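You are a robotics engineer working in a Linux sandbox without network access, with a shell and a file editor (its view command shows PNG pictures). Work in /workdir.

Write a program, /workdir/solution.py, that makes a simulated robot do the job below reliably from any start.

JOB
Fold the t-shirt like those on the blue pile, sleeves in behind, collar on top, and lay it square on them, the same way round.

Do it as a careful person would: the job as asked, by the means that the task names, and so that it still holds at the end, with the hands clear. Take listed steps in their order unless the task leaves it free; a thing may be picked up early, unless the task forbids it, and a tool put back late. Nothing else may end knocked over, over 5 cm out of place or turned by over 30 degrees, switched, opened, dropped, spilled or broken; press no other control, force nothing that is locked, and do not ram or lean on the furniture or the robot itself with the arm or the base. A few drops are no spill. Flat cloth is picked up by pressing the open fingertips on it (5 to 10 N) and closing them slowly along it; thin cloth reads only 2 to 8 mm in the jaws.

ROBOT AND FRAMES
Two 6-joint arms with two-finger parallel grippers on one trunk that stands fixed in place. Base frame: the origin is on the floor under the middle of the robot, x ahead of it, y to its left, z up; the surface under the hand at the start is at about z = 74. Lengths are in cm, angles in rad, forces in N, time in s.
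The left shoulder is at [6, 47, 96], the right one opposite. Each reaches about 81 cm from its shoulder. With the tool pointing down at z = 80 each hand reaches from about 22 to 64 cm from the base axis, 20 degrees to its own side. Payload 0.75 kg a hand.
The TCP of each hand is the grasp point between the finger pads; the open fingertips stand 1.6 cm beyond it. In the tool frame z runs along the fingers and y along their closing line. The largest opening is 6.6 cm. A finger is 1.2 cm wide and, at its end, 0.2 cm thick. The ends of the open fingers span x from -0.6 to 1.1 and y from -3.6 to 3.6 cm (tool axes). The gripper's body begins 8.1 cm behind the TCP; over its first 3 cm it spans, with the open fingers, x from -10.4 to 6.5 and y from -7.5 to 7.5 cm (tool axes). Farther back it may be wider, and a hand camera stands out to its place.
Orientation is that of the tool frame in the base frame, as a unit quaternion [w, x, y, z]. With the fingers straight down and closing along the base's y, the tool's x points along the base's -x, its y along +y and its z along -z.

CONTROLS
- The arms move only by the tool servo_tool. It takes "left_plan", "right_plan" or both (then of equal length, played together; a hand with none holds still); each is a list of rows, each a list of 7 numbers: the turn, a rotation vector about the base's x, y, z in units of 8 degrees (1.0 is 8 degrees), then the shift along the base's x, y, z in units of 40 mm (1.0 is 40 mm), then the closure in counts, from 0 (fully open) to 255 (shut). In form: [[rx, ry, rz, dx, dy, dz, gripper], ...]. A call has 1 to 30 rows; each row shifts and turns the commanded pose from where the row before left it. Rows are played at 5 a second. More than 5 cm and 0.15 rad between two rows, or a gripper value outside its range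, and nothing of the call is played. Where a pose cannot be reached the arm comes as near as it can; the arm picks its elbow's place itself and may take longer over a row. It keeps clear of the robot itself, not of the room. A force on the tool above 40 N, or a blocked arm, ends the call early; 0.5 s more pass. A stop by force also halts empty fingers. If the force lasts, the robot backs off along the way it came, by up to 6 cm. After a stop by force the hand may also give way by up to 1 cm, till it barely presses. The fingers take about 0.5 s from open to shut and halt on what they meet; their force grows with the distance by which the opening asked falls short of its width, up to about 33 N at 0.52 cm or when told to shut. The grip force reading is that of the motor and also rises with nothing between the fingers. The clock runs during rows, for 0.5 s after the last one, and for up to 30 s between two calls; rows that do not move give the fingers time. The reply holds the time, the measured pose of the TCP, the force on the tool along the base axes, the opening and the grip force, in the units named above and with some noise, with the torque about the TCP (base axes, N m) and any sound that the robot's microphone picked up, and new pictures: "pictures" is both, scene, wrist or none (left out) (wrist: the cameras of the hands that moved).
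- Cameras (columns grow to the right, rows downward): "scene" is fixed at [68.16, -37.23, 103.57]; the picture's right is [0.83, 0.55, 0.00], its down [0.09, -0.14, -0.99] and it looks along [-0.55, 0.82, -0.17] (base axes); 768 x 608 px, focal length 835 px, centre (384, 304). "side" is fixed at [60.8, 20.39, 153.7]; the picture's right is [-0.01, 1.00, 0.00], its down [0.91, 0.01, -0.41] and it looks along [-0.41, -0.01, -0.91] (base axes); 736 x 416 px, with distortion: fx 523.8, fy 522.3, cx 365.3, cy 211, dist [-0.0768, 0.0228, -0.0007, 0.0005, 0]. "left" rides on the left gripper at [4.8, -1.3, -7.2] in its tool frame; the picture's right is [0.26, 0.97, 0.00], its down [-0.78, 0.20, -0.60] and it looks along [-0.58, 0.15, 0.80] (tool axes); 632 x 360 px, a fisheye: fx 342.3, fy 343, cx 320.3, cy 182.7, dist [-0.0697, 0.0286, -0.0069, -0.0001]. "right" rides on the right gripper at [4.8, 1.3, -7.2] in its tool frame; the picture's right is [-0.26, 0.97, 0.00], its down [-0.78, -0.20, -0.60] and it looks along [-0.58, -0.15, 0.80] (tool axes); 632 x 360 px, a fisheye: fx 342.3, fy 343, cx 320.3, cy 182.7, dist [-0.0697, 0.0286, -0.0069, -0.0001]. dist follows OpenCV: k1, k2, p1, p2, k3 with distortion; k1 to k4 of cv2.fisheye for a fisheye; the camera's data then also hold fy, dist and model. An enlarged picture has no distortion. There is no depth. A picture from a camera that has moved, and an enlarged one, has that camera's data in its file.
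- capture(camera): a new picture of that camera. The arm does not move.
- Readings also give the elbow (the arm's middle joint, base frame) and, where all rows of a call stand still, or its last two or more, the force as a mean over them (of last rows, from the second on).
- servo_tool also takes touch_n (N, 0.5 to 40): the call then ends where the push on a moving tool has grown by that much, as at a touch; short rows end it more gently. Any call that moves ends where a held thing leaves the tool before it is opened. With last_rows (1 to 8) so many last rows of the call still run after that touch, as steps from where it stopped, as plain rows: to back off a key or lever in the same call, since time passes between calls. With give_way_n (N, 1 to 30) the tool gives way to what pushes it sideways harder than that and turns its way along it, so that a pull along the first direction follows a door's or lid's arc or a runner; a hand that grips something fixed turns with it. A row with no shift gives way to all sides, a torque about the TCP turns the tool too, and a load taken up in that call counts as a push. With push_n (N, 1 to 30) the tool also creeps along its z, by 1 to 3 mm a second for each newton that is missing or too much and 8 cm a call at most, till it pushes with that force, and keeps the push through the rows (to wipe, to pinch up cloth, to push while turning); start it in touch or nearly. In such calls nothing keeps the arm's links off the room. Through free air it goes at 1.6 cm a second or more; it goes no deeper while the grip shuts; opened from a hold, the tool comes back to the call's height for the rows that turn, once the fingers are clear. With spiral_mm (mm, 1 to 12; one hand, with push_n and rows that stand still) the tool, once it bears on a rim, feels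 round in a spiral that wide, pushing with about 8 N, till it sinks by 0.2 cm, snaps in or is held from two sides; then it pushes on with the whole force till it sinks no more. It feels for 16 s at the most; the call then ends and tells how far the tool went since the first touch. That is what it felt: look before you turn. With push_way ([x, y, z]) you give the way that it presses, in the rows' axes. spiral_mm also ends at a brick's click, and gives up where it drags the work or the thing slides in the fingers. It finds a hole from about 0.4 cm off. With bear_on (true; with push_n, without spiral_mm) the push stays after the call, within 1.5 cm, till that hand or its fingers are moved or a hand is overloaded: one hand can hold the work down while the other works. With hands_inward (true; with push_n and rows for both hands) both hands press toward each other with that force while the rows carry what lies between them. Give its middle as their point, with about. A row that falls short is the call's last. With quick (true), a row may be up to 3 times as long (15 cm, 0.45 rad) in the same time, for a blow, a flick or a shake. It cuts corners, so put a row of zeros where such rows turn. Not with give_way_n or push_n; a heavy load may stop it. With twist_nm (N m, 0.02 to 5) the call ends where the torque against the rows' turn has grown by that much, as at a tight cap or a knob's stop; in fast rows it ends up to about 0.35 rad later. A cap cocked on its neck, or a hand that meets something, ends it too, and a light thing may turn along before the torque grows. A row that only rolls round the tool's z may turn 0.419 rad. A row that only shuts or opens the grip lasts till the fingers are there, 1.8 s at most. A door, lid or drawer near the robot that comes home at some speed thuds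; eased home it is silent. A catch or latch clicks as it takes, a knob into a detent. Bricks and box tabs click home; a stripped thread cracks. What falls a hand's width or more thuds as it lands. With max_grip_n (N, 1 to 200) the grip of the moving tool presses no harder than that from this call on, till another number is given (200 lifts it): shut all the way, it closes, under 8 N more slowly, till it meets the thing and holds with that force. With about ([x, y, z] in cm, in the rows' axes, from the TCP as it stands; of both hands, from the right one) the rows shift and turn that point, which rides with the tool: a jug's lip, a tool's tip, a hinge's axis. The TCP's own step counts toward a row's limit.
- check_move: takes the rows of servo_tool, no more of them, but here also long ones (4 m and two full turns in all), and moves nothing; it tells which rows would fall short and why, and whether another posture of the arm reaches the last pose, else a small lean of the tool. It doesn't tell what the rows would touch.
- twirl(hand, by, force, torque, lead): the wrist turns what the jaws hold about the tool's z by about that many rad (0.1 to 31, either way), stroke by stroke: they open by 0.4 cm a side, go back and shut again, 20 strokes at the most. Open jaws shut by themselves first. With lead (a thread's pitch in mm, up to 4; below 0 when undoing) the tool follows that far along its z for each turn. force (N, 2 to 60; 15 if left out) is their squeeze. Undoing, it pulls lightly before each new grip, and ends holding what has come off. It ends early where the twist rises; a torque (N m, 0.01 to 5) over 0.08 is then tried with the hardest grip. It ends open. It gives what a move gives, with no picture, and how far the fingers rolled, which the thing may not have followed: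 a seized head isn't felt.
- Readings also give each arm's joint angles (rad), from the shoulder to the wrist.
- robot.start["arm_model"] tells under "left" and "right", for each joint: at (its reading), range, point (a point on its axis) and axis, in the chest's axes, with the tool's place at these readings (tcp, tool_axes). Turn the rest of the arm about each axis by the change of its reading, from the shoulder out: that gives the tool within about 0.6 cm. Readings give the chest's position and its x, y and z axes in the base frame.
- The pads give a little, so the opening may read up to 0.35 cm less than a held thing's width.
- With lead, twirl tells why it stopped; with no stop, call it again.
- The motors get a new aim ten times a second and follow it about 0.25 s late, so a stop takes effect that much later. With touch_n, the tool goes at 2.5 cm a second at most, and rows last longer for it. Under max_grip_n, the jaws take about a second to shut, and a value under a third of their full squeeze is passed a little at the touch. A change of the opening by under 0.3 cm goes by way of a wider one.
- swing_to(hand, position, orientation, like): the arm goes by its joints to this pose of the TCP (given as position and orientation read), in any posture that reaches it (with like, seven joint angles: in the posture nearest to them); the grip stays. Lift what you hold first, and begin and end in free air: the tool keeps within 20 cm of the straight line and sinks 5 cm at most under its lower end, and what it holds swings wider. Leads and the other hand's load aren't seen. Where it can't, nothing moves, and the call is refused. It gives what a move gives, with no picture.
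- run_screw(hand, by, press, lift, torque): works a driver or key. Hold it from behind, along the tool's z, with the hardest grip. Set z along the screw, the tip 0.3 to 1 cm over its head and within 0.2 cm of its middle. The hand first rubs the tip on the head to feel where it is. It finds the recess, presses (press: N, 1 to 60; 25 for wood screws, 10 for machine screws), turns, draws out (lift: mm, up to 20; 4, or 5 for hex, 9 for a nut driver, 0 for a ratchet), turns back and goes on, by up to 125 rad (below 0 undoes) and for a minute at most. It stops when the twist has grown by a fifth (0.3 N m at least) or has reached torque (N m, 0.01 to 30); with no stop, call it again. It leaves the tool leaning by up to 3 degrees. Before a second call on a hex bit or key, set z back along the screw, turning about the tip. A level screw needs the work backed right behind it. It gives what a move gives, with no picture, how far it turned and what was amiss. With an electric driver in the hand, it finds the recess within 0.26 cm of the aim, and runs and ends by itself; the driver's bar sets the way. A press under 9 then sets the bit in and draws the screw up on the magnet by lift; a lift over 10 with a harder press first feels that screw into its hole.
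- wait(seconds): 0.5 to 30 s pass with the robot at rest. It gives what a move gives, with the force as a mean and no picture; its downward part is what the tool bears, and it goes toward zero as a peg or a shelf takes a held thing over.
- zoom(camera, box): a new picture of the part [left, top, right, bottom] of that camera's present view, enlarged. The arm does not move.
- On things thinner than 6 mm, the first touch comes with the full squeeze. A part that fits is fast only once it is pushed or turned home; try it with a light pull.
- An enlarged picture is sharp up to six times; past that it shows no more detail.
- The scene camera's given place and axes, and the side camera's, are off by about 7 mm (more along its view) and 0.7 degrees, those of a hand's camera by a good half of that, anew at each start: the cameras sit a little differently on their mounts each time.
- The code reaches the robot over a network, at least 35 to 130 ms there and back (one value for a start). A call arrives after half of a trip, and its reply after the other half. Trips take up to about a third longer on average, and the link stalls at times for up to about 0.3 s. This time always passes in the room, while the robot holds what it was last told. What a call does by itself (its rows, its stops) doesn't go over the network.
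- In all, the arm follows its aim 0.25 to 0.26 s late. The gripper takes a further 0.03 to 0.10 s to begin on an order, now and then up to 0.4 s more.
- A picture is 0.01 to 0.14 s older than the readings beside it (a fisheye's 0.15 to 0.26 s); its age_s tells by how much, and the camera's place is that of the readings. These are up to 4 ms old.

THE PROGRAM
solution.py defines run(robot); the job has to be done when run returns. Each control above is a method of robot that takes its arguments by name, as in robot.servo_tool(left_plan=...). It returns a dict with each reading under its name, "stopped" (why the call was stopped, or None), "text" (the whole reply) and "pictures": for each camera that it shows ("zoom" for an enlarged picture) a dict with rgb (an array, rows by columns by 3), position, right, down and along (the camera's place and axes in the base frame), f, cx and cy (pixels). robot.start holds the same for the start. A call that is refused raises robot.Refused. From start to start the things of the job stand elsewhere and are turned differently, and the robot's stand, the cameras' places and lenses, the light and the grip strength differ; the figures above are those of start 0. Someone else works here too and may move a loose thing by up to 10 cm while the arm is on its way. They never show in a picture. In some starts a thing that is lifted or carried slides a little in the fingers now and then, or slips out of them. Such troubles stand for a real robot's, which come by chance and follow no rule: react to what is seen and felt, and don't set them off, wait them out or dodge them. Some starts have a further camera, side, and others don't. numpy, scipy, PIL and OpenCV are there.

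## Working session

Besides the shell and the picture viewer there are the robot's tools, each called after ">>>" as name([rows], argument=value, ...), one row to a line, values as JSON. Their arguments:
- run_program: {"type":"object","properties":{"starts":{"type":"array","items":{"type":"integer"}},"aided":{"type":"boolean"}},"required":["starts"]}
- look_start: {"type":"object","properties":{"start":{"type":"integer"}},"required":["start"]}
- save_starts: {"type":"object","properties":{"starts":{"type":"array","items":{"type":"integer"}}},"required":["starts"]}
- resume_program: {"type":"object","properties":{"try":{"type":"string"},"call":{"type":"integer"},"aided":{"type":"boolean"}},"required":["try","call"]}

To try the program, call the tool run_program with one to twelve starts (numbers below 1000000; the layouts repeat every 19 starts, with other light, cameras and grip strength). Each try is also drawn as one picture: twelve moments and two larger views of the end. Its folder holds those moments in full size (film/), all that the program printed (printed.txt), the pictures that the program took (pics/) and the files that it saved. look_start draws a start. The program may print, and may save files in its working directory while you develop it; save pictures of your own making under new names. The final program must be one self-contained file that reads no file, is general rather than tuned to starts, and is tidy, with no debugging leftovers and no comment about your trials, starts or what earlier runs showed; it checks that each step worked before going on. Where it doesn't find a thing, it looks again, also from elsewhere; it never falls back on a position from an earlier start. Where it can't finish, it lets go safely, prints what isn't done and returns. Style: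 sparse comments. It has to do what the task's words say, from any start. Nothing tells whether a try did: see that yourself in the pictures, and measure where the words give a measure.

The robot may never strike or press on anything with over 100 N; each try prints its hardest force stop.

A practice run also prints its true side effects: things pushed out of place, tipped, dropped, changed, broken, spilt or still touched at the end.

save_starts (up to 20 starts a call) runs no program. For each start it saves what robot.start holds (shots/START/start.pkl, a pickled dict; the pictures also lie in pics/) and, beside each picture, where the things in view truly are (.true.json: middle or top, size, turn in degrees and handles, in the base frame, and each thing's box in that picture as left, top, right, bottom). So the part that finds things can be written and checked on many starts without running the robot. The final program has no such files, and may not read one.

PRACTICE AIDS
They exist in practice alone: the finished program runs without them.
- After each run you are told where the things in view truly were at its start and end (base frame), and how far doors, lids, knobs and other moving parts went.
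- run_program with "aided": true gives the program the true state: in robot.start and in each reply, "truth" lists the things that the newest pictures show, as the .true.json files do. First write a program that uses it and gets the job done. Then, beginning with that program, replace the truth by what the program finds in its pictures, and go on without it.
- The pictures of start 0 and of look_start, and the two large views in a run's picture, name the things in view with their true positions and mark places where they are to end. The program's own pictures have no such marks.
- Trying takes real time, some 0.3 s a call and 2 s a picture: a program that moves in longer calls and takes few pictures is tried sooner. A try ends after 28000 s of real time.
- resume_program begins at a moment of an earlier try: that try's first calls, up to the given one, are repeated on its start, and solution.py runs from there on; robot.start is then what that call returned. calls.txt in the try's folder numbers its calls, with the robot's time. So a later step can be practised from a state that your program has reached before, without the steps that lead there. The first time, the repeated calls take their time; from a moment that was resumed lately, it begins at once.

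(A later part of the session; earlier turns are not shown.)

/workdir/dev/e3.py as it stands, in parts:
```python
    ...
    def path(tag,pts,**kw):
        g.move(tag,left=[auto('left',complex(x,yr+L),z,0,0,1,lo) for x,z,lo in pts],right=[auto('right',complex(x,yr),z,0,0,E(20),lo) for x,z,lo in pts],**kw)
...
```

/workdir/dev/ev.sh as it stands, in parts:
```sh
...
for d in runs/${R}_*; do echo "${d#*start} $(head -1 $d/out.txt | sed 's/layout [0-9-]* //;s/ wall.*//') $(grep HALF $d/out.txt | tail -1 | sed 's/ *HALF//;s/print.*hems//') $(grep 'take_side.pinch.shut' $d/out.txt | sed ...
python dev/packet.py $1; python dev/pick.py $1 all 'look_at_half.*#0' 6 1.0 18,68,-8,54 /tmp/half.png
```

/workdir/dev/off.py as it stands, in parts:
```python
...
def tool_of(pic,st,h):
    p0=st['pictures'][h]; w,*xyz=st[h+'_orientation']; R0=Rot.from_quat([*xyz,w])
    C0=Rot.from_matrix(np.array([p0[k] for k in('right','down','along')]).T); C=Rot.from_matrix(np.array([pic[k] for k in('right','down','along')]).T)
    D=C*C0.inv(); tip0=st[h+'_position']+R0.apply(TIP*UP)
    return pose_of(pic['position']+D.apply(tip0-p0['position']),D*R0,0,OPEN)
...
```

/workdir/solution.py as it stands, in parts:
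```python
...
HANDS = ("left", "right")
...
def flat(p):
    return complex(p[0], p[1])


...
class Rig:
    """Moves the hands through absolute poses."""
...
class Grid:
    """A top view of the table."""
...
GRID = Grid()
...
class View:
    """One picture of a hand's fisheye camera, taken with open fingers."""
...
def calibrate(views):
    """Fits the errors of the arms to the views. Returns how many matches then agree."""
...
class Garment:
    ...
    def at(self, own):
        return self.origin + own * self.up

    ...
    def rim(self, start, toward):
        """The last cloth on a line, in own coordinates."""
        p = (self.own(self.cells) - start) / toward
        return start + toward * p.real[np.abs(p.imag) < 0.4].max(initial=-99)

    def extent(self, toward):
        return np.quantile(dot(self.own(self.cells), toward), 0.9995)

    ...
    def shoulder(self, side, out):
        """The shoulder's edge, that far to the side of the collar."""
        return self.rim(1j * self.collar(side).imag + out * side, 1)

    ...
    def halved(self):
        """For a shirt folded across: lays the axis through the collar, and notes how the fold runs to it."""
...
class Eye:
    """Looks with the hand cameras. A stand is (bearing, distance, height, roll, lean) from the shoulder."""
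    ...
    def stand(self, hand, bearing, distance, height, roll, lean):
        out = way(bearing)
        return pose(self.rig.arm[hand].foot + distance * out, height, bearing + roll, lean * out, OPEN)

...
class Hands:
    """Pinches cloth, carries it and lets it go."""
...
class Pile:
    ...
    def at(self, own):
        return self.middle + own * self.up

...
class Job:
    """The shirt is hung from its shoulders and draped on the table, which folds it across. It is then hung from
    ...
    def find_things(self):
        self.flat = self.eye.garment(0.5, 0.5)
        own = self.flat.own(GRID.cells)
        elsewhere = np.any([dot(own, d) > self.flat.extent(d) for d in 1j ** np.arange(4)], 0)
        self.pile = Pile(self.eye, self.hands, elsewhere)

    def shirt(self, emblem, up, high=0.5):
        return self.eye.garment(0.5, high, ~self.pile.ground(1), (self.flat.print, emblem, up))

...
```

>>> run_program(starts=[266,267,268,269,270,271,272,273,274,275])

```text
start 266: the program ran to its end; ended at 232 s after 168 calls; force stops 0; side effects: none; picture: runs/033_start266/film.png
truly, at the start (base frame, cm): blue work t-shirt middle [47.1, 19.2, 74.7], its own corners (two of the hem, then the upper outer ends) [[48.1, 29.9, 76.7], [31.4, 47.9, 74.2], [40.4, 10.3, 77.1], [58.8, -0.5, 76.2]], the middle of its top edge [42.9, -10.5, 74.2], 67% lying open
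truly, at the end (base frame, cm): blue work t-shirt middle [42.0, -42.7, 79.0], its own corners (two of the hem, then the upper outer ends) [[57.1, -40.1, 78.1], [51.7, -45.5, 78.1], [43.9, -38.3, 78.0], [47.9, -45.0, 79.4]], the middle of its top edge [60.8, -46.3, 78.1], 30% lying open; folded blue t-shirt middle [45.3, -43.0, 76.9], turned -100.0 degrees
truly, parts that move: mailer left inner wall turns from 90 (shut) to 0 (open) degrees: -0 at the start, -0 to -0 on the way, -0 at the end; mailer left wall top turns from 90 (shut) to 0 (open) degrees: -0 at the start, -0 to -0 on the way, -0 at the end; mailer left outer wall turns from 90 (shut) to 0 (open) degrees: -0 at the start, -0 to -0 on the way, -0 at the end; mailer left front ear turns from 90 (shut) to 0 (open) degrees: -0 at the start, -0 to -0 on the way, -0 at the end; mailer back wall turns from 90 (shut) to 0 (open) degrees: -0 at the start, -0 to -0 on the way, -0 at the end; mailer front wall turns from 90 (shut) to 0 (open) degrees: 0 at the start, 0 to 0 on the way, 0 at the end

start 267: the program ran to its end; ended at 252 s after 184 calls; force stops 0; side effects: none; picture: runs/033_start267/film.png
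truly, at the start (base frame, cm): blue work t-shirt middle [51.6, 13.2, 74.7], its own corners (two of the hem, then the upper outer ends) [[51.1, 23.9, 76.7], [31.9, 39.3, 74.2], [46.3, 3.5, 77.1], [66.1, -4.6, 76.2]], the middle of its top edge [51.7, -16.8, 74.2], 67% lying open
truly, at the end (base frame, cm): blue work t-shirt middle [50.9, -41.6, 79.1], its own corners (two of the hem, then the upper outer ends) [[65.2, -38.2, 78.1], [59.3, -45.0, 78.8], [53.6, -40.2, 78.0], [50.0, -37.5, 79.0]], the middle of its top edge [69.6, -44.2, 78.1], 30% lying open
truly, parts that move: mailer left inner wall turns from 90 (shut) to 0 (open) degrees: -0 at the start, -0 to -0 on the way, -0 at the end; mailer left wall top turns from 90 (shut) to 0 (open) degrees: -0 at the start, -0 to -0 on the way, -0 at the end; mailer left outer wall turns from 90 (shut) to 0 (open) degrees: -0 at the start, -0 to -0 on the way, -0 at the end; mailer left front ear turns from 90 (shut) to 0 (open) degrees: -0 at the start, -0 to -0 on the way, -0 at the end; mailer left lid wing turns from 90 (shut) to 0 (open) degrees: 0 at the start, 0 to 0 on the way, 0 at the end

start 268: the program ran to its end; ended at 231 s after 169 calls; force stops 0; side effects: none; picture: runs/033_start268/film.png
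truly, at the start (base frame, cm): blue work t-shirt middle [47.2, 14.1, 74.7], its own corners (two of the hem, then the upper outer ends) [[46.3, 24.8, 76.7], [26.6, 39.4, 74.2], [42.3, 4.2, 77.1], [62.4, -3.1, 76.2]], the middle of its top edge [48.6, -15.9, 74.2], 67% lying open
truly, at the end (base frame, cm): blue work t-shirt middle [48.3, -41.0, 79.0], its own corners (two of the hem, then the upper outer ends) [[56.2, -30.0, 79.4], [55.0, -36.5, 78.1], [48.2, -35.7, 78.0], [55.4, -38.1, 79.3]], the middle of its top edge [66.9, -37.3, 78.1], 31% lying open
truly, parts that move: mailer left back ear turns from 90 (shut) to 0 (open) degrees: 0 at the start, 0 to 0 on the way, 0 at the end

start 269: the program ran to its end; ended at 233 s after 174 calls; force stops 0; side effects: none; picture: runs/033_start269/film.png
truly, at the start (base frame, cm): blue work t-shirt middle [51.9, 12.0, 74.7], its own corners (two of the hem, then the upper outer ends) [[50.5, 22.6, 76.7], [30.2, 36.4, 74.2], [47.4, 1.9, 77.1], [67.8, -4.5, 76.2]], the middle of its top edge [54.6, -17.9, 74.2], 67% lying open; folded blue t-shirt middle [42.6, -43.8, 76.9], turned -98.0 degrees
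truly, at the end (base frame, cm): blue work t-shirt middle [39.0, -45.6, 79.2], its own corners (two of the hem, then the upper outer ends) [[53.5, -39.9, 78.1], [47.4, -46.8, 79.3], [41.9, -41.2, 79.2], [42.7, -49.3, 80.4]], the middle of its top edge [58.3, -47.3, 78.1], 29% lying open; folded blue t-shirt middle [41.8, -44.7, 76.9], turned -98.0 degrees
truly, parts that move: mailer left inner wall turns from 90 (shut) to 0 (open) degrees: -0 at the start, -0 to -0 on the way, -0 at the end; mailer left wall top turns from 90 (shut) to 0 (open) degrees: -0 at the start, -0 to -0 on the way, -0 at the end; mailer left outer wall turns from 90 (shut) to 0 (open) degrees: -0 at the start, -0 to -0 on the way, -0 at the end; mailer left front ear turns from 90 (shut) to 0 (open) degrees: -0 at the start, -0 to -0 on the way, -0 at the end

start 270: the program ran to its end; ended at 247 s after 174 calls; force stops 0; side effects: none; picture: runs/033_start270/film.png
truly, at the start (base frame, cm): blue work t-shirt middle [41.7, 17.2, 74.7], its own corners (two of the hem, then the upper outer ends) [[41.6, 27.9, 76.7], [23.0, 43.9, 74.2], [36.1, 7.6, 77.1], [55.6, -1.1, 76.2]], the middle of its top edge [40.9, -12.9, 74.2], 67% lying open
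truly, at the end (base frame, cm): blue work t-shirt middle [42.3, -42.9, 79.0], its own corners (two of the hem, then the upper outer ends) [[54.4, -40.0, 78.1], [55.2, -47.4, 78.1], [44.7, -39.4, 78.0], [48.7, -46.6, 78.4]], the middle of its top edge [60.8, -41.5, 78.1], 30% lying open
truly, parts that move: mailer left inner wall turns from 90 (shut) to 0 (open) degrees: -0 at the start, -0 to -0 on the way, -0 at the end; mailer left wall top turns from 90 (shut) to 0 (open) degrees: -0 at the start, -0 to -0 on the way, -0 at the end; mailer left outer wall turns from 90 (shut) to 0 (open) degrees: -0 at the start, -0 to -0 on the way, -0 at the end; mailer left back ear turns from 90 (shut) to 0 (open) degrees: 0 at the start, 0 to 0 on the way, 0 at the end; mailer left front ear turns from 90 (shut) to 0 (open) degrees: -0 at the start, -0 to -0 on the way, -0 at the end; mailer tuck flap turns from 90 (shut) to 0 (open) degrees: -0 at the start, -0 to -0 on the way, -0 at the end

start 271: the program ran to its end; ended at 249 s after 174 calls; force stops 0; side effects: none; picture: runs/033_start271/film.png
truly, at the start (base frame, cm): blue work t-shirt middle [47.9, 11.4, 74.7], its own corners (two of the hem, then the upper outer ends) [[49.0, 22.1, 76.7], [32.5, 40.2, 74.2], [41.1, 2.6, 77.1], [59.4, -8.5, 76.2]], the middle of its top edge [43.3, -18.3, 74.2], 67% lying open
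truly, at the end (base frame, cm): blue work t-shirt middle [37.2, -43.5, 78.9], its own corners (two of the hem, then the upper outer ends) [[34.9, -52.3, 78.8], [25.9, -34.4, 75.8], [42.5, -39.4, 78.0], [47.9, -44.7, 79.5]], the middle of its top edge [59.9, -46.9, 78.1], 32% lying open; folded blue t-shirt middle [43.7, -43.7, 76.9], turned -101.0 degrees
truly, parts that move: mailer left inner wall turns from 90 (shut) to 0 (open) degrees: -0 at the start, -0 to -0 on the way, -0 at the end; mailer left wall top turns from 90 (shut) to 0 (open) degrees: -0 at the start, -0 to -0 on the way, -0 at the end; mailer left outer wall turns from 90 (shut) to 0 (open) degrees: -0 at the start, -0 to -0 on the way, -0 at the end; mailer left front ear turns from 90 (shut) to 0 (open) degrees: -0 at the start, -0 to -0 on the way, -0 at the end
Not done: folding the shirt onto the pile; it does not lie square.

start 272: the program ran to its end; ended at 252 s after 191 calls; force stops 1, the hardest at 40 N; side effects: none; picture: runs/033_start272/film.png
truly, at the start (base frame, cm): blue work t-shirt middle [50.5, 10.0, 74.7], its own corners (two of the hem, then the upper outer ends) [[50.5, 20.7, 76.7], [32.2, 37.0, 74.2], [44.7, 0.5, 77.1], [64.0, -8.6, 76.2]], the middle of its top edge [49.1, -20.0, 74.2], 67% lying open
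truly, at the end (base frame, cm): blue work t-shirt middle [48.6, -46.5, 79.1], its own corners (two of the hem, then the upper outer ends) [[63.7, -41.1, 78.8], [57.5, -49.0, 78.1], [48.7, -45.4, 78.0], [55.3, -52.0, 79.6]], the middle of its top edge [67.1, -49.0, 78.1], 29% lying open; folded blue t-shirt middle [52.0, -46.7, 76.9], turned -98.0 degrees
truly, parts that move: mailer left inner wall turns from 90 (shut) to 0 (open) degrees: -0 at the start, -0 to -0 on the way, -0 at the end; mailer left wall top turns from 90 (shut) to 0 (open) degrees: -0 at the start, -0 to -0 on the way, -0 at the end; mailer left outer wall turns from 90 (shut) to 0 (open) degrees: -0 at the start, -0 to -0 on the way, -0 at the end; mailer left back ear turns from 90 (shut) to 0 (open) degrees: 0 at the start, 0 to 0 on the way, 0 at the end; mailer left lid wing turns from 90 (shut) to 0 (open) degrees: 0 at the start, 0 to 0 on the way, 0 at the end; mailer left front ear turns from 90 (shut) to 0 (open) degrees: -0 at the start, -0 to -0 on the way, -0 at the end; mailer back wall turns from 90 (shut) to 0 (open) degrees: -0 at the start, -0 to -0 on the way, -0 at the end

start 273: the program ran to its end; ended at 237 s after 174 calls; force stops 0; side effects: none; picture: runs/033_start273/film.png
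truly, at the start (base frame, cm): blue work t-shirt middle [46.6, 12.0, 74.7], its own corners (two of the hem, then the upper outer ends) [[48.1, 22.6, 76.7], [32.3, 41.4, 74.2], [39.5, 3.5, 77.1], [57.4, -8.2, 76.2]], the middle of its top edge [41.0, -17.5, 74.2], 67% lying open
truly, at the end (base frame, cm): blue work t-shirt middle [47.3, -45.4, 79.0], its own corners (two of the hem, then the upper outer ends) [[59.3, -44.3, 78.0], [62.0, -53.7, 78.1], [50.8, -42.6, 78.0], [53.2, -50.4, 78.4]], the middle of its top edge [65.4, -46.1, 78.1], 29% lying open; folded blue t-shirt middle [48.4, -46.1, 76.9], turned -96.0 degrees
truly, parts that move: mailer left inner wall turns from 90 (shut) to 0 (open) degrees: -0 at the start, -0 to -0 on the way, -0 at the end; mailer left wall top turns from 90 (shut) to 0 (open) degrees: -0 at the start, -0 to -0 on the way, -0 at the end; mailer left outer wall turns from 90 (shut) to 0 (open) degrees: -0 at the start, -0 to -0 on the way, -0 at the end; mailer left front ear turns from 90 (shut) to 0 (open) degrees: -0 at the start, -0 to -0 on the way, -0 at the end; mailer left back ear turns from 90 (shut) to 0 (open) degrees: 0 at the start, 0 to 0 on the way, 0 at the end

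start 274: the program ran to its end; ended at 277 s after 208 calls; force stops 0; side effects: none; picture: runs/033_start274/film.png
truly, at the start (base frame, cm): blue work t-shirt middle [49.6, 12.6, 74.7], its own corners (two of the hem, then the upper outer ends) [[48.9, 23.3, 76.7], [29.5, 38.3, 74.2], [44.5, 2.8, 77.1], [64.4, -4.9, 76.2]], the middle of its top edge [50.3, -17.4, 74.2], 67% lying open; folded blue t-shirt middle [44.1, -43.0, 76.9], turned -104.0 degrees; folded blue t-shirt middle [44.2, -43.3, 74.9], turned -107.0 degrees
truly, at the end (base frame, cm): blue work t-shirt middle [40.4, -43.4, 79.0], its own corners (two of the hem, then the upper outer ends) [[48.4, -33.7, 79.7], [50.1, -44.1, 78.2], [43.7, -41.1, 78.0], [46.5, -45.2, 79.3]], the middle of its top edge [58.9, -45.3, 78.1], 31% lying open
truly, parts that move: mailer left inner wall turns from 90 (shut) to 0 (open) degrees: -0 at the start, -0 to -0 on the way, -0 at the end; mailer left outer wall turns from 90 (shut) to 0 (open) degrees: -0 at the start, -0 to -0 on the way, -0 at the end; mailer left front ear turns from 90 (shut) to 0 (open) degrees: -0 at the start, -0 to -0 on the way, -0 at the end

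start 275: the program ran to its end; ended at 241 s after 173 calls; force stops 1, the hardest at 40 N; side effects: none; picture: runs/033_start275/film.png
truly, at the start (base frame, cm): blue work t-shirt middle [47.0, 15.9, 74.7], its own corners (two of the hem, then the upper outer ends) [[48.0, 26.6, 76.7], [31.4, 44.6, 74.2], [40.3, 7.1, 77.1], [58.6, -3.9, 76.2]], the middle of its top edge [42.7, -13.8, 74.2], 68% lying open
truly, at the end (base frame, cm): blue work t-shirt middle [44.3, -44.7, 79.0], its own corners (two of the hem, then the upper outer ends) [[54.3, -35.0, 78.1], [57.3, -42.1, 78.1], [45.9, -42.7, 78.0], [48.0, -44.8, 79.9]], the middle of its top edge [61.3, -37.8, 78.1], 30% lying open; folded blue t-shirt middle [45.8, -44.4, 76.9], turned -69.0 degrees
truly, parts that move: mailer left inner wall turns from 90 (shut) to 0 (open) degrees: -0 at the start, -0 to -0 on the way, -0 at the end; mailer left wall top turns from 90 (shut) to 0 (open) degrees: -0 at the start, -0 to -0 on the way, -0 at the end; mailer left outer wall turns from 90 (shut) to 0 (open) degrees: -0 at the start, -0 to -0 on the way, -0 at the end; mailer left front ear turns from 90 (shut) to 0 (open) degrees: -0 at the start, -0 to -0 on the way, -0 at the end
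```

```bash
cd /workdir && cat runs/033_*/printed.txt; python dev/off.py 33; cat dev/off.py; ls dev
```

```text
Not done: folding the shirt onto the pile; it does not lie square.
266 beyond collar/fold/left/right  -0.8   2.1   0.9  -0.1  fold L/M/R 18.3 18.9 20.9  size 38.8 x 29.5 turn -0.5  hull [16.8 20.  14.9 13.9]
267 beyond collar/fold/left/right  -0.6  -0.3   1.6  -0.5  fold L/M/R 18.1 17.8 18.3  size 36.6 x 30.0 turn -1.1  hull [17.4 18.1 15.5 13.6]
268 beyond collar/fold/left/right  -0.6   1.2   1.8   0.1  fold L/M/R 18.2 19.2 19.4  size 38.2 x 30.6 turn  0.0  hull [16.9 19.4 15.9 14.2]
269 beyond collar/fold/left/right  -0.5   1.1   0.0  -0.2  fold L/M/R 18.8 19.6 19.1  size 38.2 x 28.2 turn  0.8  hull [17.5 19.1 14.  13.9]
270 beyond collar/fold/left/right  -1.3   0.6   1.4   0.4  fold L/M/R 19.4 18.7 18.2  size 36.7 x 29.7 turn  2.7  hull [16.7 18.6 15.3 14.4]
271 beyond collar/fold/left/right   0.3   5.5   1.4   0.0  fold L/M/R 18.7 24.1 22.4  size 43.7 x 30.2 turn  0.0  hull [17.8 22.8 14.9 13.6]
272 beyond collar/fold/left/right  -1.2   1.6   0.8  -0.5  fold L/M/R 19.4 19.6 18.7  size 38.3 x 29.0 turn  0.0  hull [16.5 18.9 14.9 13.6]
273 beyond collar/fold/left/right  -2.4  -0.7   1.0  -1.1  fold L/M/R 18.0 17.1 15.8  size 34.5 x 28.3 turn  1.8  hull [15.9 17.2 14.9 12.7]
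274 beyond collar/fold/left/right  -0.8   1.4   2.0   0.9  fold L/M/R 18.8 19.1 20.2  size 38.5 x 30.6 turn  2.7  hull [16.4 18.6 15.8 15. ]
275 beyond collar/fold/left/right  -0.8  -0.7   1.1   0.1  fold L/M/R 18.0 17.8 17.2  size 35.9 x 29.9 turn  0.9  hull [17.2 17.7 15.1 14.2]
# offline measure of a try from its saved pictures: pile outline before, packet outline after
import sys,pickle,glob,json,os; sys.path[:0]=['/workdir','/workdir/dev']
import numpy as np
from solution import *
from PIL import Image
def tool_of(pic,st,h):
    p0=st['pictures'][h]; w,*xyz=st[h+'_orientation']; R0=Rot.from_quat([*xyz,w])
    C0=Rot.from_matrix(np.array([p0[k] for k in('right','down','along')]).T); C=Rot.from_matrix(np.array([pic[k] for k in('right','down','along')]).T)
    D=C*C0.inv(); tip0=st[h+'_position']+R0.apply(TIP*UP)
    return pose_of(pic['position']+D.apply(tip0-p0['position']),D*R0,0,OPEN)
def one(d):
    n=int(d.split('start')[1].split('_')[0])
    class R: start=pickle.load(open(f'/workdir/shots/{n%19}/start.pkl','rb'))
    rig=Rig(R); P=[]
    for f in sorted(glob.glob(d+'/pics/*.json')):
        k,h=os.path.basename(f)[:-5].split('_',1)
        if h not in HANDS or k=='000': continue
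        pic={a:(np.array(b) if isinstance(b,list) else b) for a,b in json.load(open(f)).items()}
        pic['rgb']=np.array(Image.open(f[:-4]+'png').convert('RGB')); P.append((int(k),h,pic,tool_of(pic,R.start,h)))
    eye=Eye(rig); stands=[[eye.stand(h,*(s+np.array([4,-3,0,0,0])*k)) for h,s in zip(HANDS,p)] for p in eye.TOUR+eye.SURVEY for k in range(3)]
    pairs=[(a,b) for a,b in zip(P,P[1:]) if a[1]=='left' and b[1]=='right' and any(max(np.linalg.norm(e[3][:3]-q[:3]) for e,q in zip((a,b),s))<3 for s in stands)]
    def views(ps): return [View(e[2],e[1],rig.arm,{'left':a[3],'right':b[3]}) for a,b in ps for e in (a,b)]
    calibrate(views(pairs[:8]))
    eye=Eye(rig); before=views(pairs[-8:-4]); after=views(pairs[-4:])
    eye.views=views(pairs[4:8]); job=Job.__new__(Job); job.eye=eye; job.hands=Hands(rig); job.find_things(); pile=job.pile
    pile.middle,pile.up=Job.DOCK,Job.DOCK_UP; eye.views=before; pile.follow()
    c,up=pile.middle,pile.up
    k=9; g=Grid(-25-21j,25+21j,k); at=(c+g.cells*up-GRID.low)*GRID.scale
    px=lambda z:(int((21-z.imag)*k),int((25-z.real)*k)); ims=[]; raw=[]
    for vs,z in((before,3.9),(after,4.8)):
        m=Map(vs,z); im=cv2.remap(m.rgb.astype(np.float32),np.float32(at.imag),np.float32(at.real),cv2.INTER_CUBIC)
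        im=np.ascontiguousarray(np.clip(im*1.3,0,255).astype(np.uint8)[::-1,::-1,::-1]); raw.append(im.copy()); cv2.rectangle(im,px(18.6+14.3j),px(-18.6-14.3j),(0,255,255),1)
        cv2.putText(im,str(n),(4,14),0,.5,(0,0,255),1); ims.append(im)
    def hull(vs,z):
        ok=np.ones(GRID.cells.shape,bool); anyv=~ok
        for v in vs:
            rgb,seen=v.from_above(z); b=blueness(rgb)>BLUE
            own=(GRID.cells-c)/up; core=(abs(own.real)<16)&(abs(own.imag)<11)
            ok&=b|~seen|core; anyv|=seen
        ok=cv2.morphologyEx((ok&anyv&pile.ground(8)).astype(np.uint8),cv2.MORPH_OPEN,disc(3))
        lab,_=ndimage.label(ok); own=(GRID.cells[lab==GRID.value(lab,c)]-c)/up
        return [np.quantile(dot(own,t),0.998) for t in(1,-1,1j,-1j)]
    def outline(im):
        b=cv2.morphologyEx(ndimage.binary_fill_holes(blueness(im[::-1,::-1,::-1])>BLUE).astype(np.uint8),cv2.MORPH_OPEN,disc(5))
        lab,_=ndimage.label(b); return g.cells[lab==lab[len(lab)//2,lab.shape[1]//2]]
    own=outline(raw[1]); ext=[np.quantile(dot(own,t),0.9997) for t in(1,-1,1j,-1j)]
    fold=[-own.real[abs(own.imag-l)<.5].min() for l in(12,0,-12)]
    (_,_),(w,h),a=cv2.minAreaRect(np.float32(np.c_[own.real,own.imag])); a=(a+45)%90-45
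    return dict(n=n,c=c,up=up,ims=ims,ext=ext,fold=fold,size=(max(w,h),min(w,h),a),packet=hull(after,4.6),own=own)
if __name__=='__main__':
    from multiprocessing import Pool
    ds=sorted(glob.glob('/workdir/runs/%03d_*'%int(sys.argv[1])),key=lambda d:int(d.split('start')[1]))
    def safe(d):
        try: return one(d)
        except Exception as e: print(d,'ERR',repr(e))
    with Pool(2) as p: rs=[r for r in p.map(safe,ds) if r]
    pickle.dump(rs,open('/tmp/off%s.pkl'%sys.argv[1],'wb'))
    for r in rs: print(r['n'],'beyond collar/fold/left/right %5.1f %5.1f %5.1f %5.1f'%tuple(np.subtract(r['ext'],[18.6,18.6,14.3,14.3])),' fold L/M/R %.1f %.1f %.1f'%tuple(r['fold']),' size %.1f x %.1f turn %4.1f'%r['size'],' hull',np.round(r['packet'],1))
    for i,name in enumerate(('before','packet')):
        ims=[r['ims'][i] for r in rs]
        while len(ims)%4: ims.append(ims[0]*0)
        cv2.imwrite(f'/tmp/{name}.png',np.vstack([np.hstack(ims[i:i+4]) for i in range(0,len(ims),4)]))
build.sh
cam.py
canon.py
crop.py
dry.py
dry2.py
e1.py
e2.py
e3.py
e4.py
ends.py
endv.py
ev.sh
exp_push.py
fake.py
final.py
flaps.py
gl.sh
held.py
lib0.py
lib1.py
logs.py
maps.py
moved.py
off.py
packet.py
pick.py
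plan.py
pnp.py
pnp2.py
pnp3.py
pnp4.py
press.py
rec.py
sheet.py
shots.py
side.py
snag.py
stat.py
stub.py
sub.py
sum.sh
t10.py
t11.py
t2.py
t3.py
t4.py
t5.py
t6.py
t7.py
t8.py
t9.py
tcal.py
touch.py
var.py
```

View /workdir/runs/033_start271/film.png

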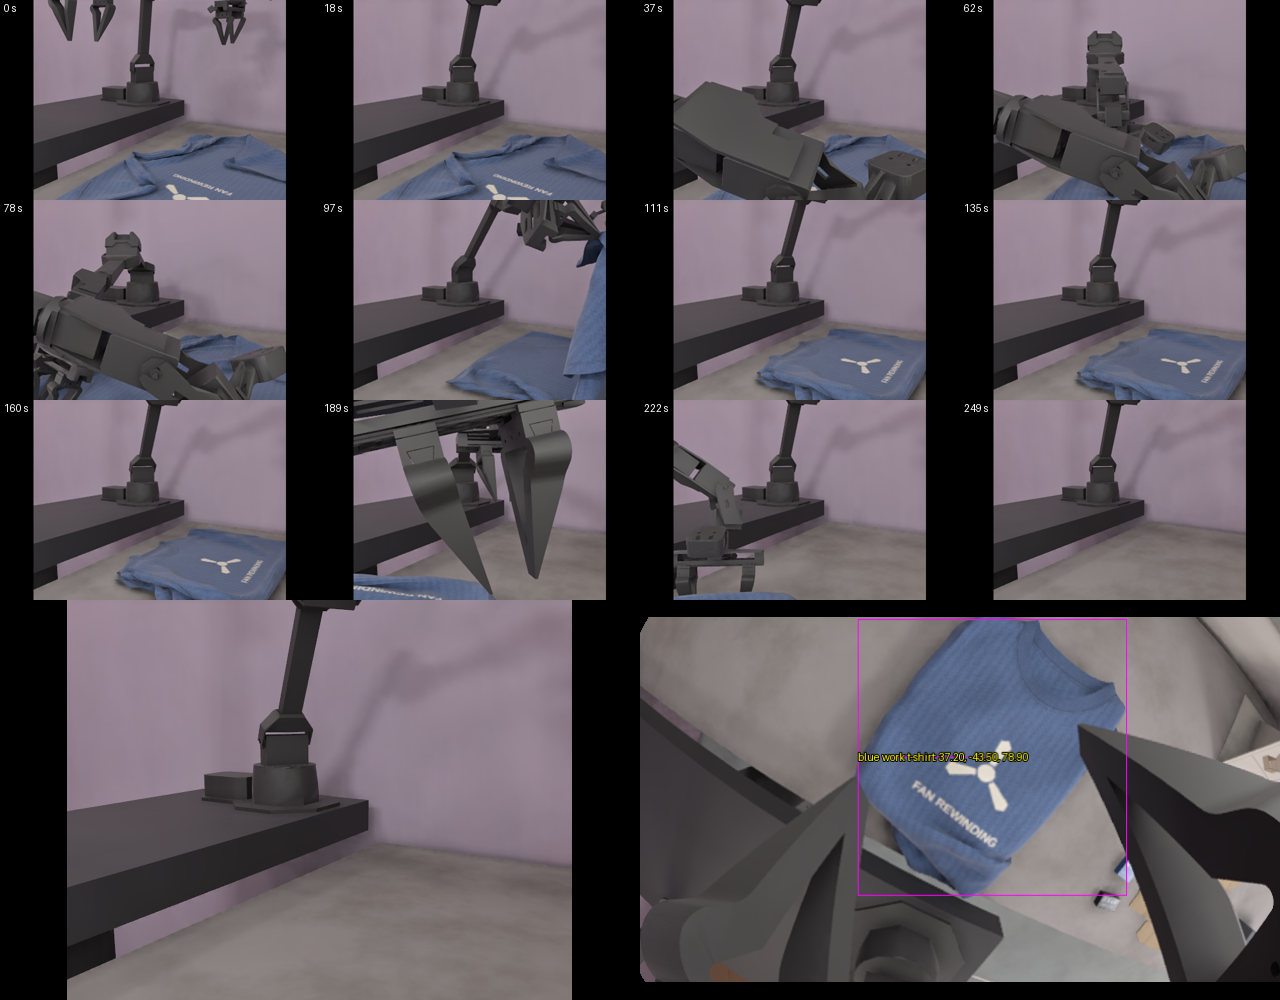

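View /tmp/packet.png

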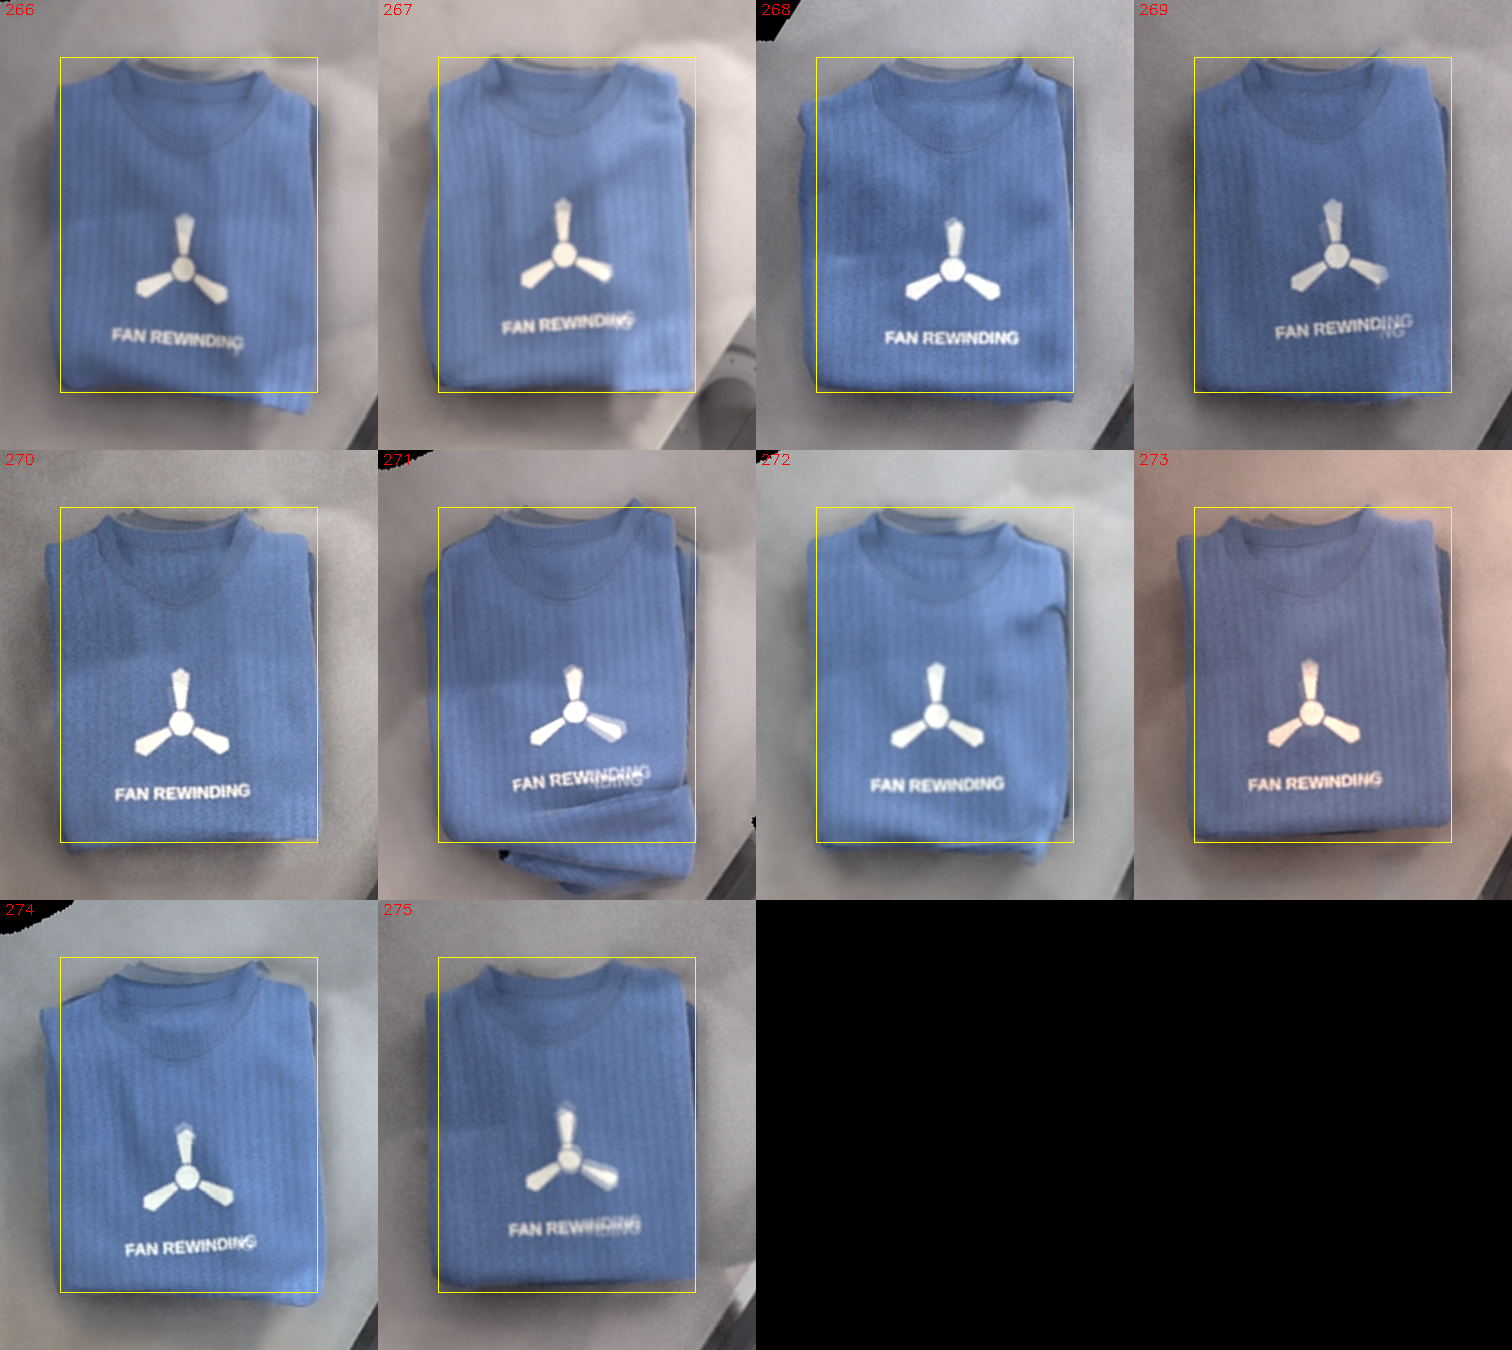

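```bash
cd /workdir && ls runs/033_start271 runs/033_start271/pics runs/033_start271/film | head -120; sed -n 95,150p runs/033_start271/calls.txt | cut -c1-220
```

```text
runs/033_start271:
calls.txt
film
film.png
pics
printed.txt
solution.py

runs/033_start271/film:
00_0s.png
01_18s.png
02_37s.png
03_62s.png
04_78s.png
05_97s.png
06_111s.png
07_135s.png
08_160s.png
09_189s.png
10_222s.png
11_249s.png

runs/033_start271/pics:
000_left.json
000_left.png
000_right.json
000_right.png
000_scene.json
000_scene.png
000_side.json
000_side.png
002_left.json
002_left.png
003_right.json
003_right.png
005_left.json
005_left.png
006_right.json
006_right.png
009_left.json
009_left.png
010_right.json
010_right.png
012_left.json
012_left.png
013_right.json
013_right.png
016_left.json
016_left.png
017_right.json
017_right.png
019_left.json
019_left.png
020_right.json
020_right.png
022_left.json
022_left.png
023_right.json
023_right.png
026_left.json
026_left.png
027_right.json
027_right.png
030_right.json
030_right.png
032_right.json
032_right.png
043_left.json
043_left.png
046_left.json
046_left.png
048_left.json
048_left.png
060_left.json
060_left.png
063_left.json
063_left.png
065_left.json
065_left.png
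085_left.json
085_left.png
086_right.json
086_right.png
088_left.json
088_left.png
089_right.json
089_right.png
092_left.json
092_left.png
093_right.json
093_right.png
095_left.json
095_left.png
096_right.json
096_right.png
110_right.json
110_right.png
127_right.json
127_right.png
129_right.json
129_right.png
131_left.json
131_left.png
132_right.json
132_right.png
134_left.json
134_left.png
135_right.json
135_right.png
137_left.json
137_left.png
138_right.json
138_right.png
141_left.json
141_left.png
142_right.json
142_right.png
164_left.json
164_left.png
165_right.json
95 138.8 s servo_tool
96 139.6 s servo_tool
97 140.4 s servo_tool
98 141.2 s servo_tool
99 142.0 s servo_tool
100 142.8 s servo_tool
101 145.6 s servo_tool
102 146.4 s servo_tool
103 148.0 s servo_tool
104 150.6 s servo_tool
105 150.7 s capture
106 152.1 s servo_tool
107 152.2 s capture
108 153.9 s servo_tool
109 154.0 s capture
110 154.1 s capture
111 155.7 s servo_tool
112 155.8 s capture
113 155.9 s capture
114 157.7 s servo_tool
115 157.8 s capture
116 157.9 s capture
117 159.8 s servo_tool
118 159.8 s capture
119 159.9 s capture
120 164.9 s servo_tool
121 166.8 s servo_tool
122 168.0 s servo_tool
123 168.8 s servo_tool
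124 169.6 s servo_tool
125 171.4 s servo_tool
126 172.8 s servo_tool
127 179.2 s servo_tool
128 182.8 s servo_tool
129 186.5 s servo_tool
130 187.7 s servo_tool
131 189.3 s servo_tool
132 191.2 s servo_tool
133 193.0 s servo_tool
134 199.6 s servo_tool
135 201.4 s servo_tool
136 204.4 s servo_tool
137 204.5 s capture
138 204.6 s capture
139 206.2 s servo_tool
140 206.3 s capture
141 206.4 s capture
142 208.2 s servo_tool
143 208.3 s capture
144 208.4 s capture
145 210.3 s servo_tool
146 210.3 s capture
147 210.4 s capture
148 212.8 s servo_tool
149 214.6 s servo_tool
150 215.6 s servo_tool
```

```bash
cd /workdir && cat > dev/half.py <<'E'
# offline: flat shirt, half-folded shirt (twice) of unaided/aided tries
import sys,pickle,glob,json,os; sys.path[:0]=['/workdir','/workdir/dev']
import numpy as np
from solution import *
from off import tool_of
from PIL import Image
def load(d):
    n=int(d.split('start')[1].split('_')[0])
    class R: start=pickle.load(open(f'/workdir/shots/{n%19}/start.pkl','rb'))
    rig=Rig(R); P=[]
    for f in sorted(glob.glob(d+'/pics/*.json')):
        k,h=os.path.basename(f)[:-5].split('_',1)
        if h not in HANDS or k=='000': continue
        pic={a:(np.array(b) if isinstance(b,list) else b) for a,b in json.load(open(f)).items()}
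        pic['rgb']=np.array(Image.open(f[:-4]+'png').convert('RGB')); P.append((int(k),h,pic,tool_of(pic,R.start,h)))
    eye=Eye(rig); stands=[[eye.stand(h,*(s+np.array([4,-3,0,0,0])*k)) for h,s in zip(HANDS,p)] for p in eye.TOUR+eye.SURVEY for k in range(3)]
    pairs=[(a,b) for a,b in zip(P,P[1:]) if a[1]=='left' and b[1]=='right' and any(max(np.linalg.norm(e[3][:3]-q[:3]) for e,q in zip((a,b),s))<3 for s in stands)]
    def views(ps): return [View(e[2],e[1],rig.arm,{'left':a[3],'right':b[3]}) for a,b in ps for e in (a,b)]
    calibrate(views(pairs[:8]))
    eye.views=views(pairs[4:8]); job=Job.__new__(Job); job.eye=eye; job.rig=rig; job.hands=Hands(rig); job.find_things()
    return n,job,pairs,views,P
def draw(s,k=7,lo=-24-32j,hi=30+32j):
    g=Grid(lo,hi,k); at=(s.at(g.cells)-GRID.low)*GRID.scale
    im=cv2.remap(s.top.rgb.astype(np.float32),np.float32(at.imag),np.float32(at.real),cv2.INTER_CUBIC)
    return np.ascontiguousarray(np.clip(im*1.3,0,255).astype(np.uint8)[::-1,::-1,::-1]),(lambda z:(int((hi.imag-z.imag)*k),int((hi.real-z.real)*k)))
def one(d):
    n,job,pairs,views,P=load(d)
    job.eye.views=views(pairs[8:12])
    grip=job.flat.shoulder(1j,job.SHOULDER-3)+3*(1j-0.45)-job.SHOULDER_IN
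    span=2*grip.imag-job.SHOULDER_BITE+3.8
    e=job.LAY+0.5j*span+grip.real
    s=job.shirt(e,-1,1.0).halved()
    im,px=draw(s); cv2.putText(im,str(n),(4,14),0,.5,(0,0,255),1)
    line=1j*(job.pile.width/2-job.SIDE_BULGE)
    for l in(line,-line): cv2.line(im,px(l-20),px(l+28),(0,255,255),1)
    want=job.pile.length/2+job.pile.emblem.real+0.5
    cv2.line(im,px(-want-30j),px(-want+30j),(0,0,255),1)
    return dict(n=n,im=im,below=s.below,skew=s.skew,top=s.extent(1),flat_top=job.flat.extent(1),flat_low=job.flat.extent(-1),want=want,plen=job.pile.length,pw=job.pile.width,grip=grip,emb=s.emblem-e,fold=[-s.rim(1j*l,-1).real for l in(24,14,0,-14,-24)])
if __name__=='__main__':
    from multiprocessing import Pool
    ds=[d for a in sys.argv[1:] for d in sorted(glob.glob('/workdir/runs/%03d_*'%int(a)),key=lambda d:int(d.split('start')[1]))]
    def safe(d):
        try: return one(d)
        except Exception as e: print(d,'ERR',repr(e))
    with Pool(2) as p: rs=[r for r in p.map(safe,ds) if r]
    pickle.dump(rs,open('/tmp/half%s.pkl'%'_'.join(sys.argv[1:]),'wb'))
    for r in rs: print(r['n'],'want %.1f below %.1f skew %4.1f top %.1f flat %.1f/%.1f pile %.1fx%.1f'%tuple(r[k] for k in('want','below','skew','top','flat_top','flat_low','plen','pw')),'grip',np.round(r['grip'],1),'emb',np.round(r['emb'],1),np.round(r['fold'],1))
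    ims=[r['im'] for r in rs][:12]
    while len(ims)%4: ims.append(ims[0]*0)
    cv2.imwrite('/tmp/half.png',np.vstack([np.hstack(ims[i:i+4]) for i in range(0,len(ims),4)]))
E
time python dev/half.py 33
```

```text
266 want 13.1 below 14.1 skew -0.8 top 22.6 flat 23.6/42.6 pile 36.8x28.2 grip (16.4+19.2j) emb (-0.7-1j) [ 3.2 13.7 14.2 14.1 14.1]
267 want 13.1 below 13.8 skew -2.1 top 22.8 flat 23.5/42.7 pile 36.9x28.2 grip (16.8+19j) emb (-0.8-1.2j) [-99.   13.2  13.8  13.9  13.6]
268 want 13.0 below 14.0 skew -4.3 top 22.4 flat 23.6/42.7 pile 36.5x28.3 grip (16.5+19.4j) emb (-0.4-0.8j) [-99.   13.   14.   14.1  13.1]
269 want 13.0 below 14.4 skew -4.8 top 22.0 flat 23.8/42.8 pile 36.9x28.4 grip (16.8+19.3j) emb (-1.2-1j) [-99.   13.5  14.2  14.1  13.8]
270 want 13.1 below 13.2 skew  1.7 top 22.5 flat 23.5/42.4 pile 36.8x27.9 grip (16.3+19.3j) emb (-0.6-1j) [ 5.6 13.2 13.3 12.6  8.6]
271 want 13.0 below 13.2 skew -3.4 top 23.1 flat 23.6/42.3 pile 36.2x28.4 grip (16.3+19.3j) emb (0.5-1j) [-99.   12.4  13.   13.4  13.3]
272 want 13.3 below 14.4 skew -1.9 top 21.4 flat 23.3/43.1 pile 37.1x28.2 grip (16.4+19.1j) emb (-0.6-0j) [ 6.1 14.2 14.4 14.4  8.6]
273 want 12.9 below 13.3 skew  2.7 top 23.0 flat 21.4/42.4 pile 36.0x27.0 grip (14.6+21.9j) emb (2-2.7j) [12.  12.9 13.4 12.2  2.1]
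274 want 13.1 below 12.5 skew -3.6 top 22.6 flat 23.7/42.2 pile 36.7x28.5 grip (16.5+19.4j) emb (0.6-0j) [-99.   12.   12.5  12.5  -0.4]
275 want 13.0 below 13.6 skew -2.3 top 22.1 flat 23.3/42.5 pile 36.6x27.3 grip (16+19.5j) emb (-0.5-1.6j) [ 5.1 12.8 13.7 13.6 12.8]
real	0m37.696s
user	0m59.324s
sys	0m5.566s
```

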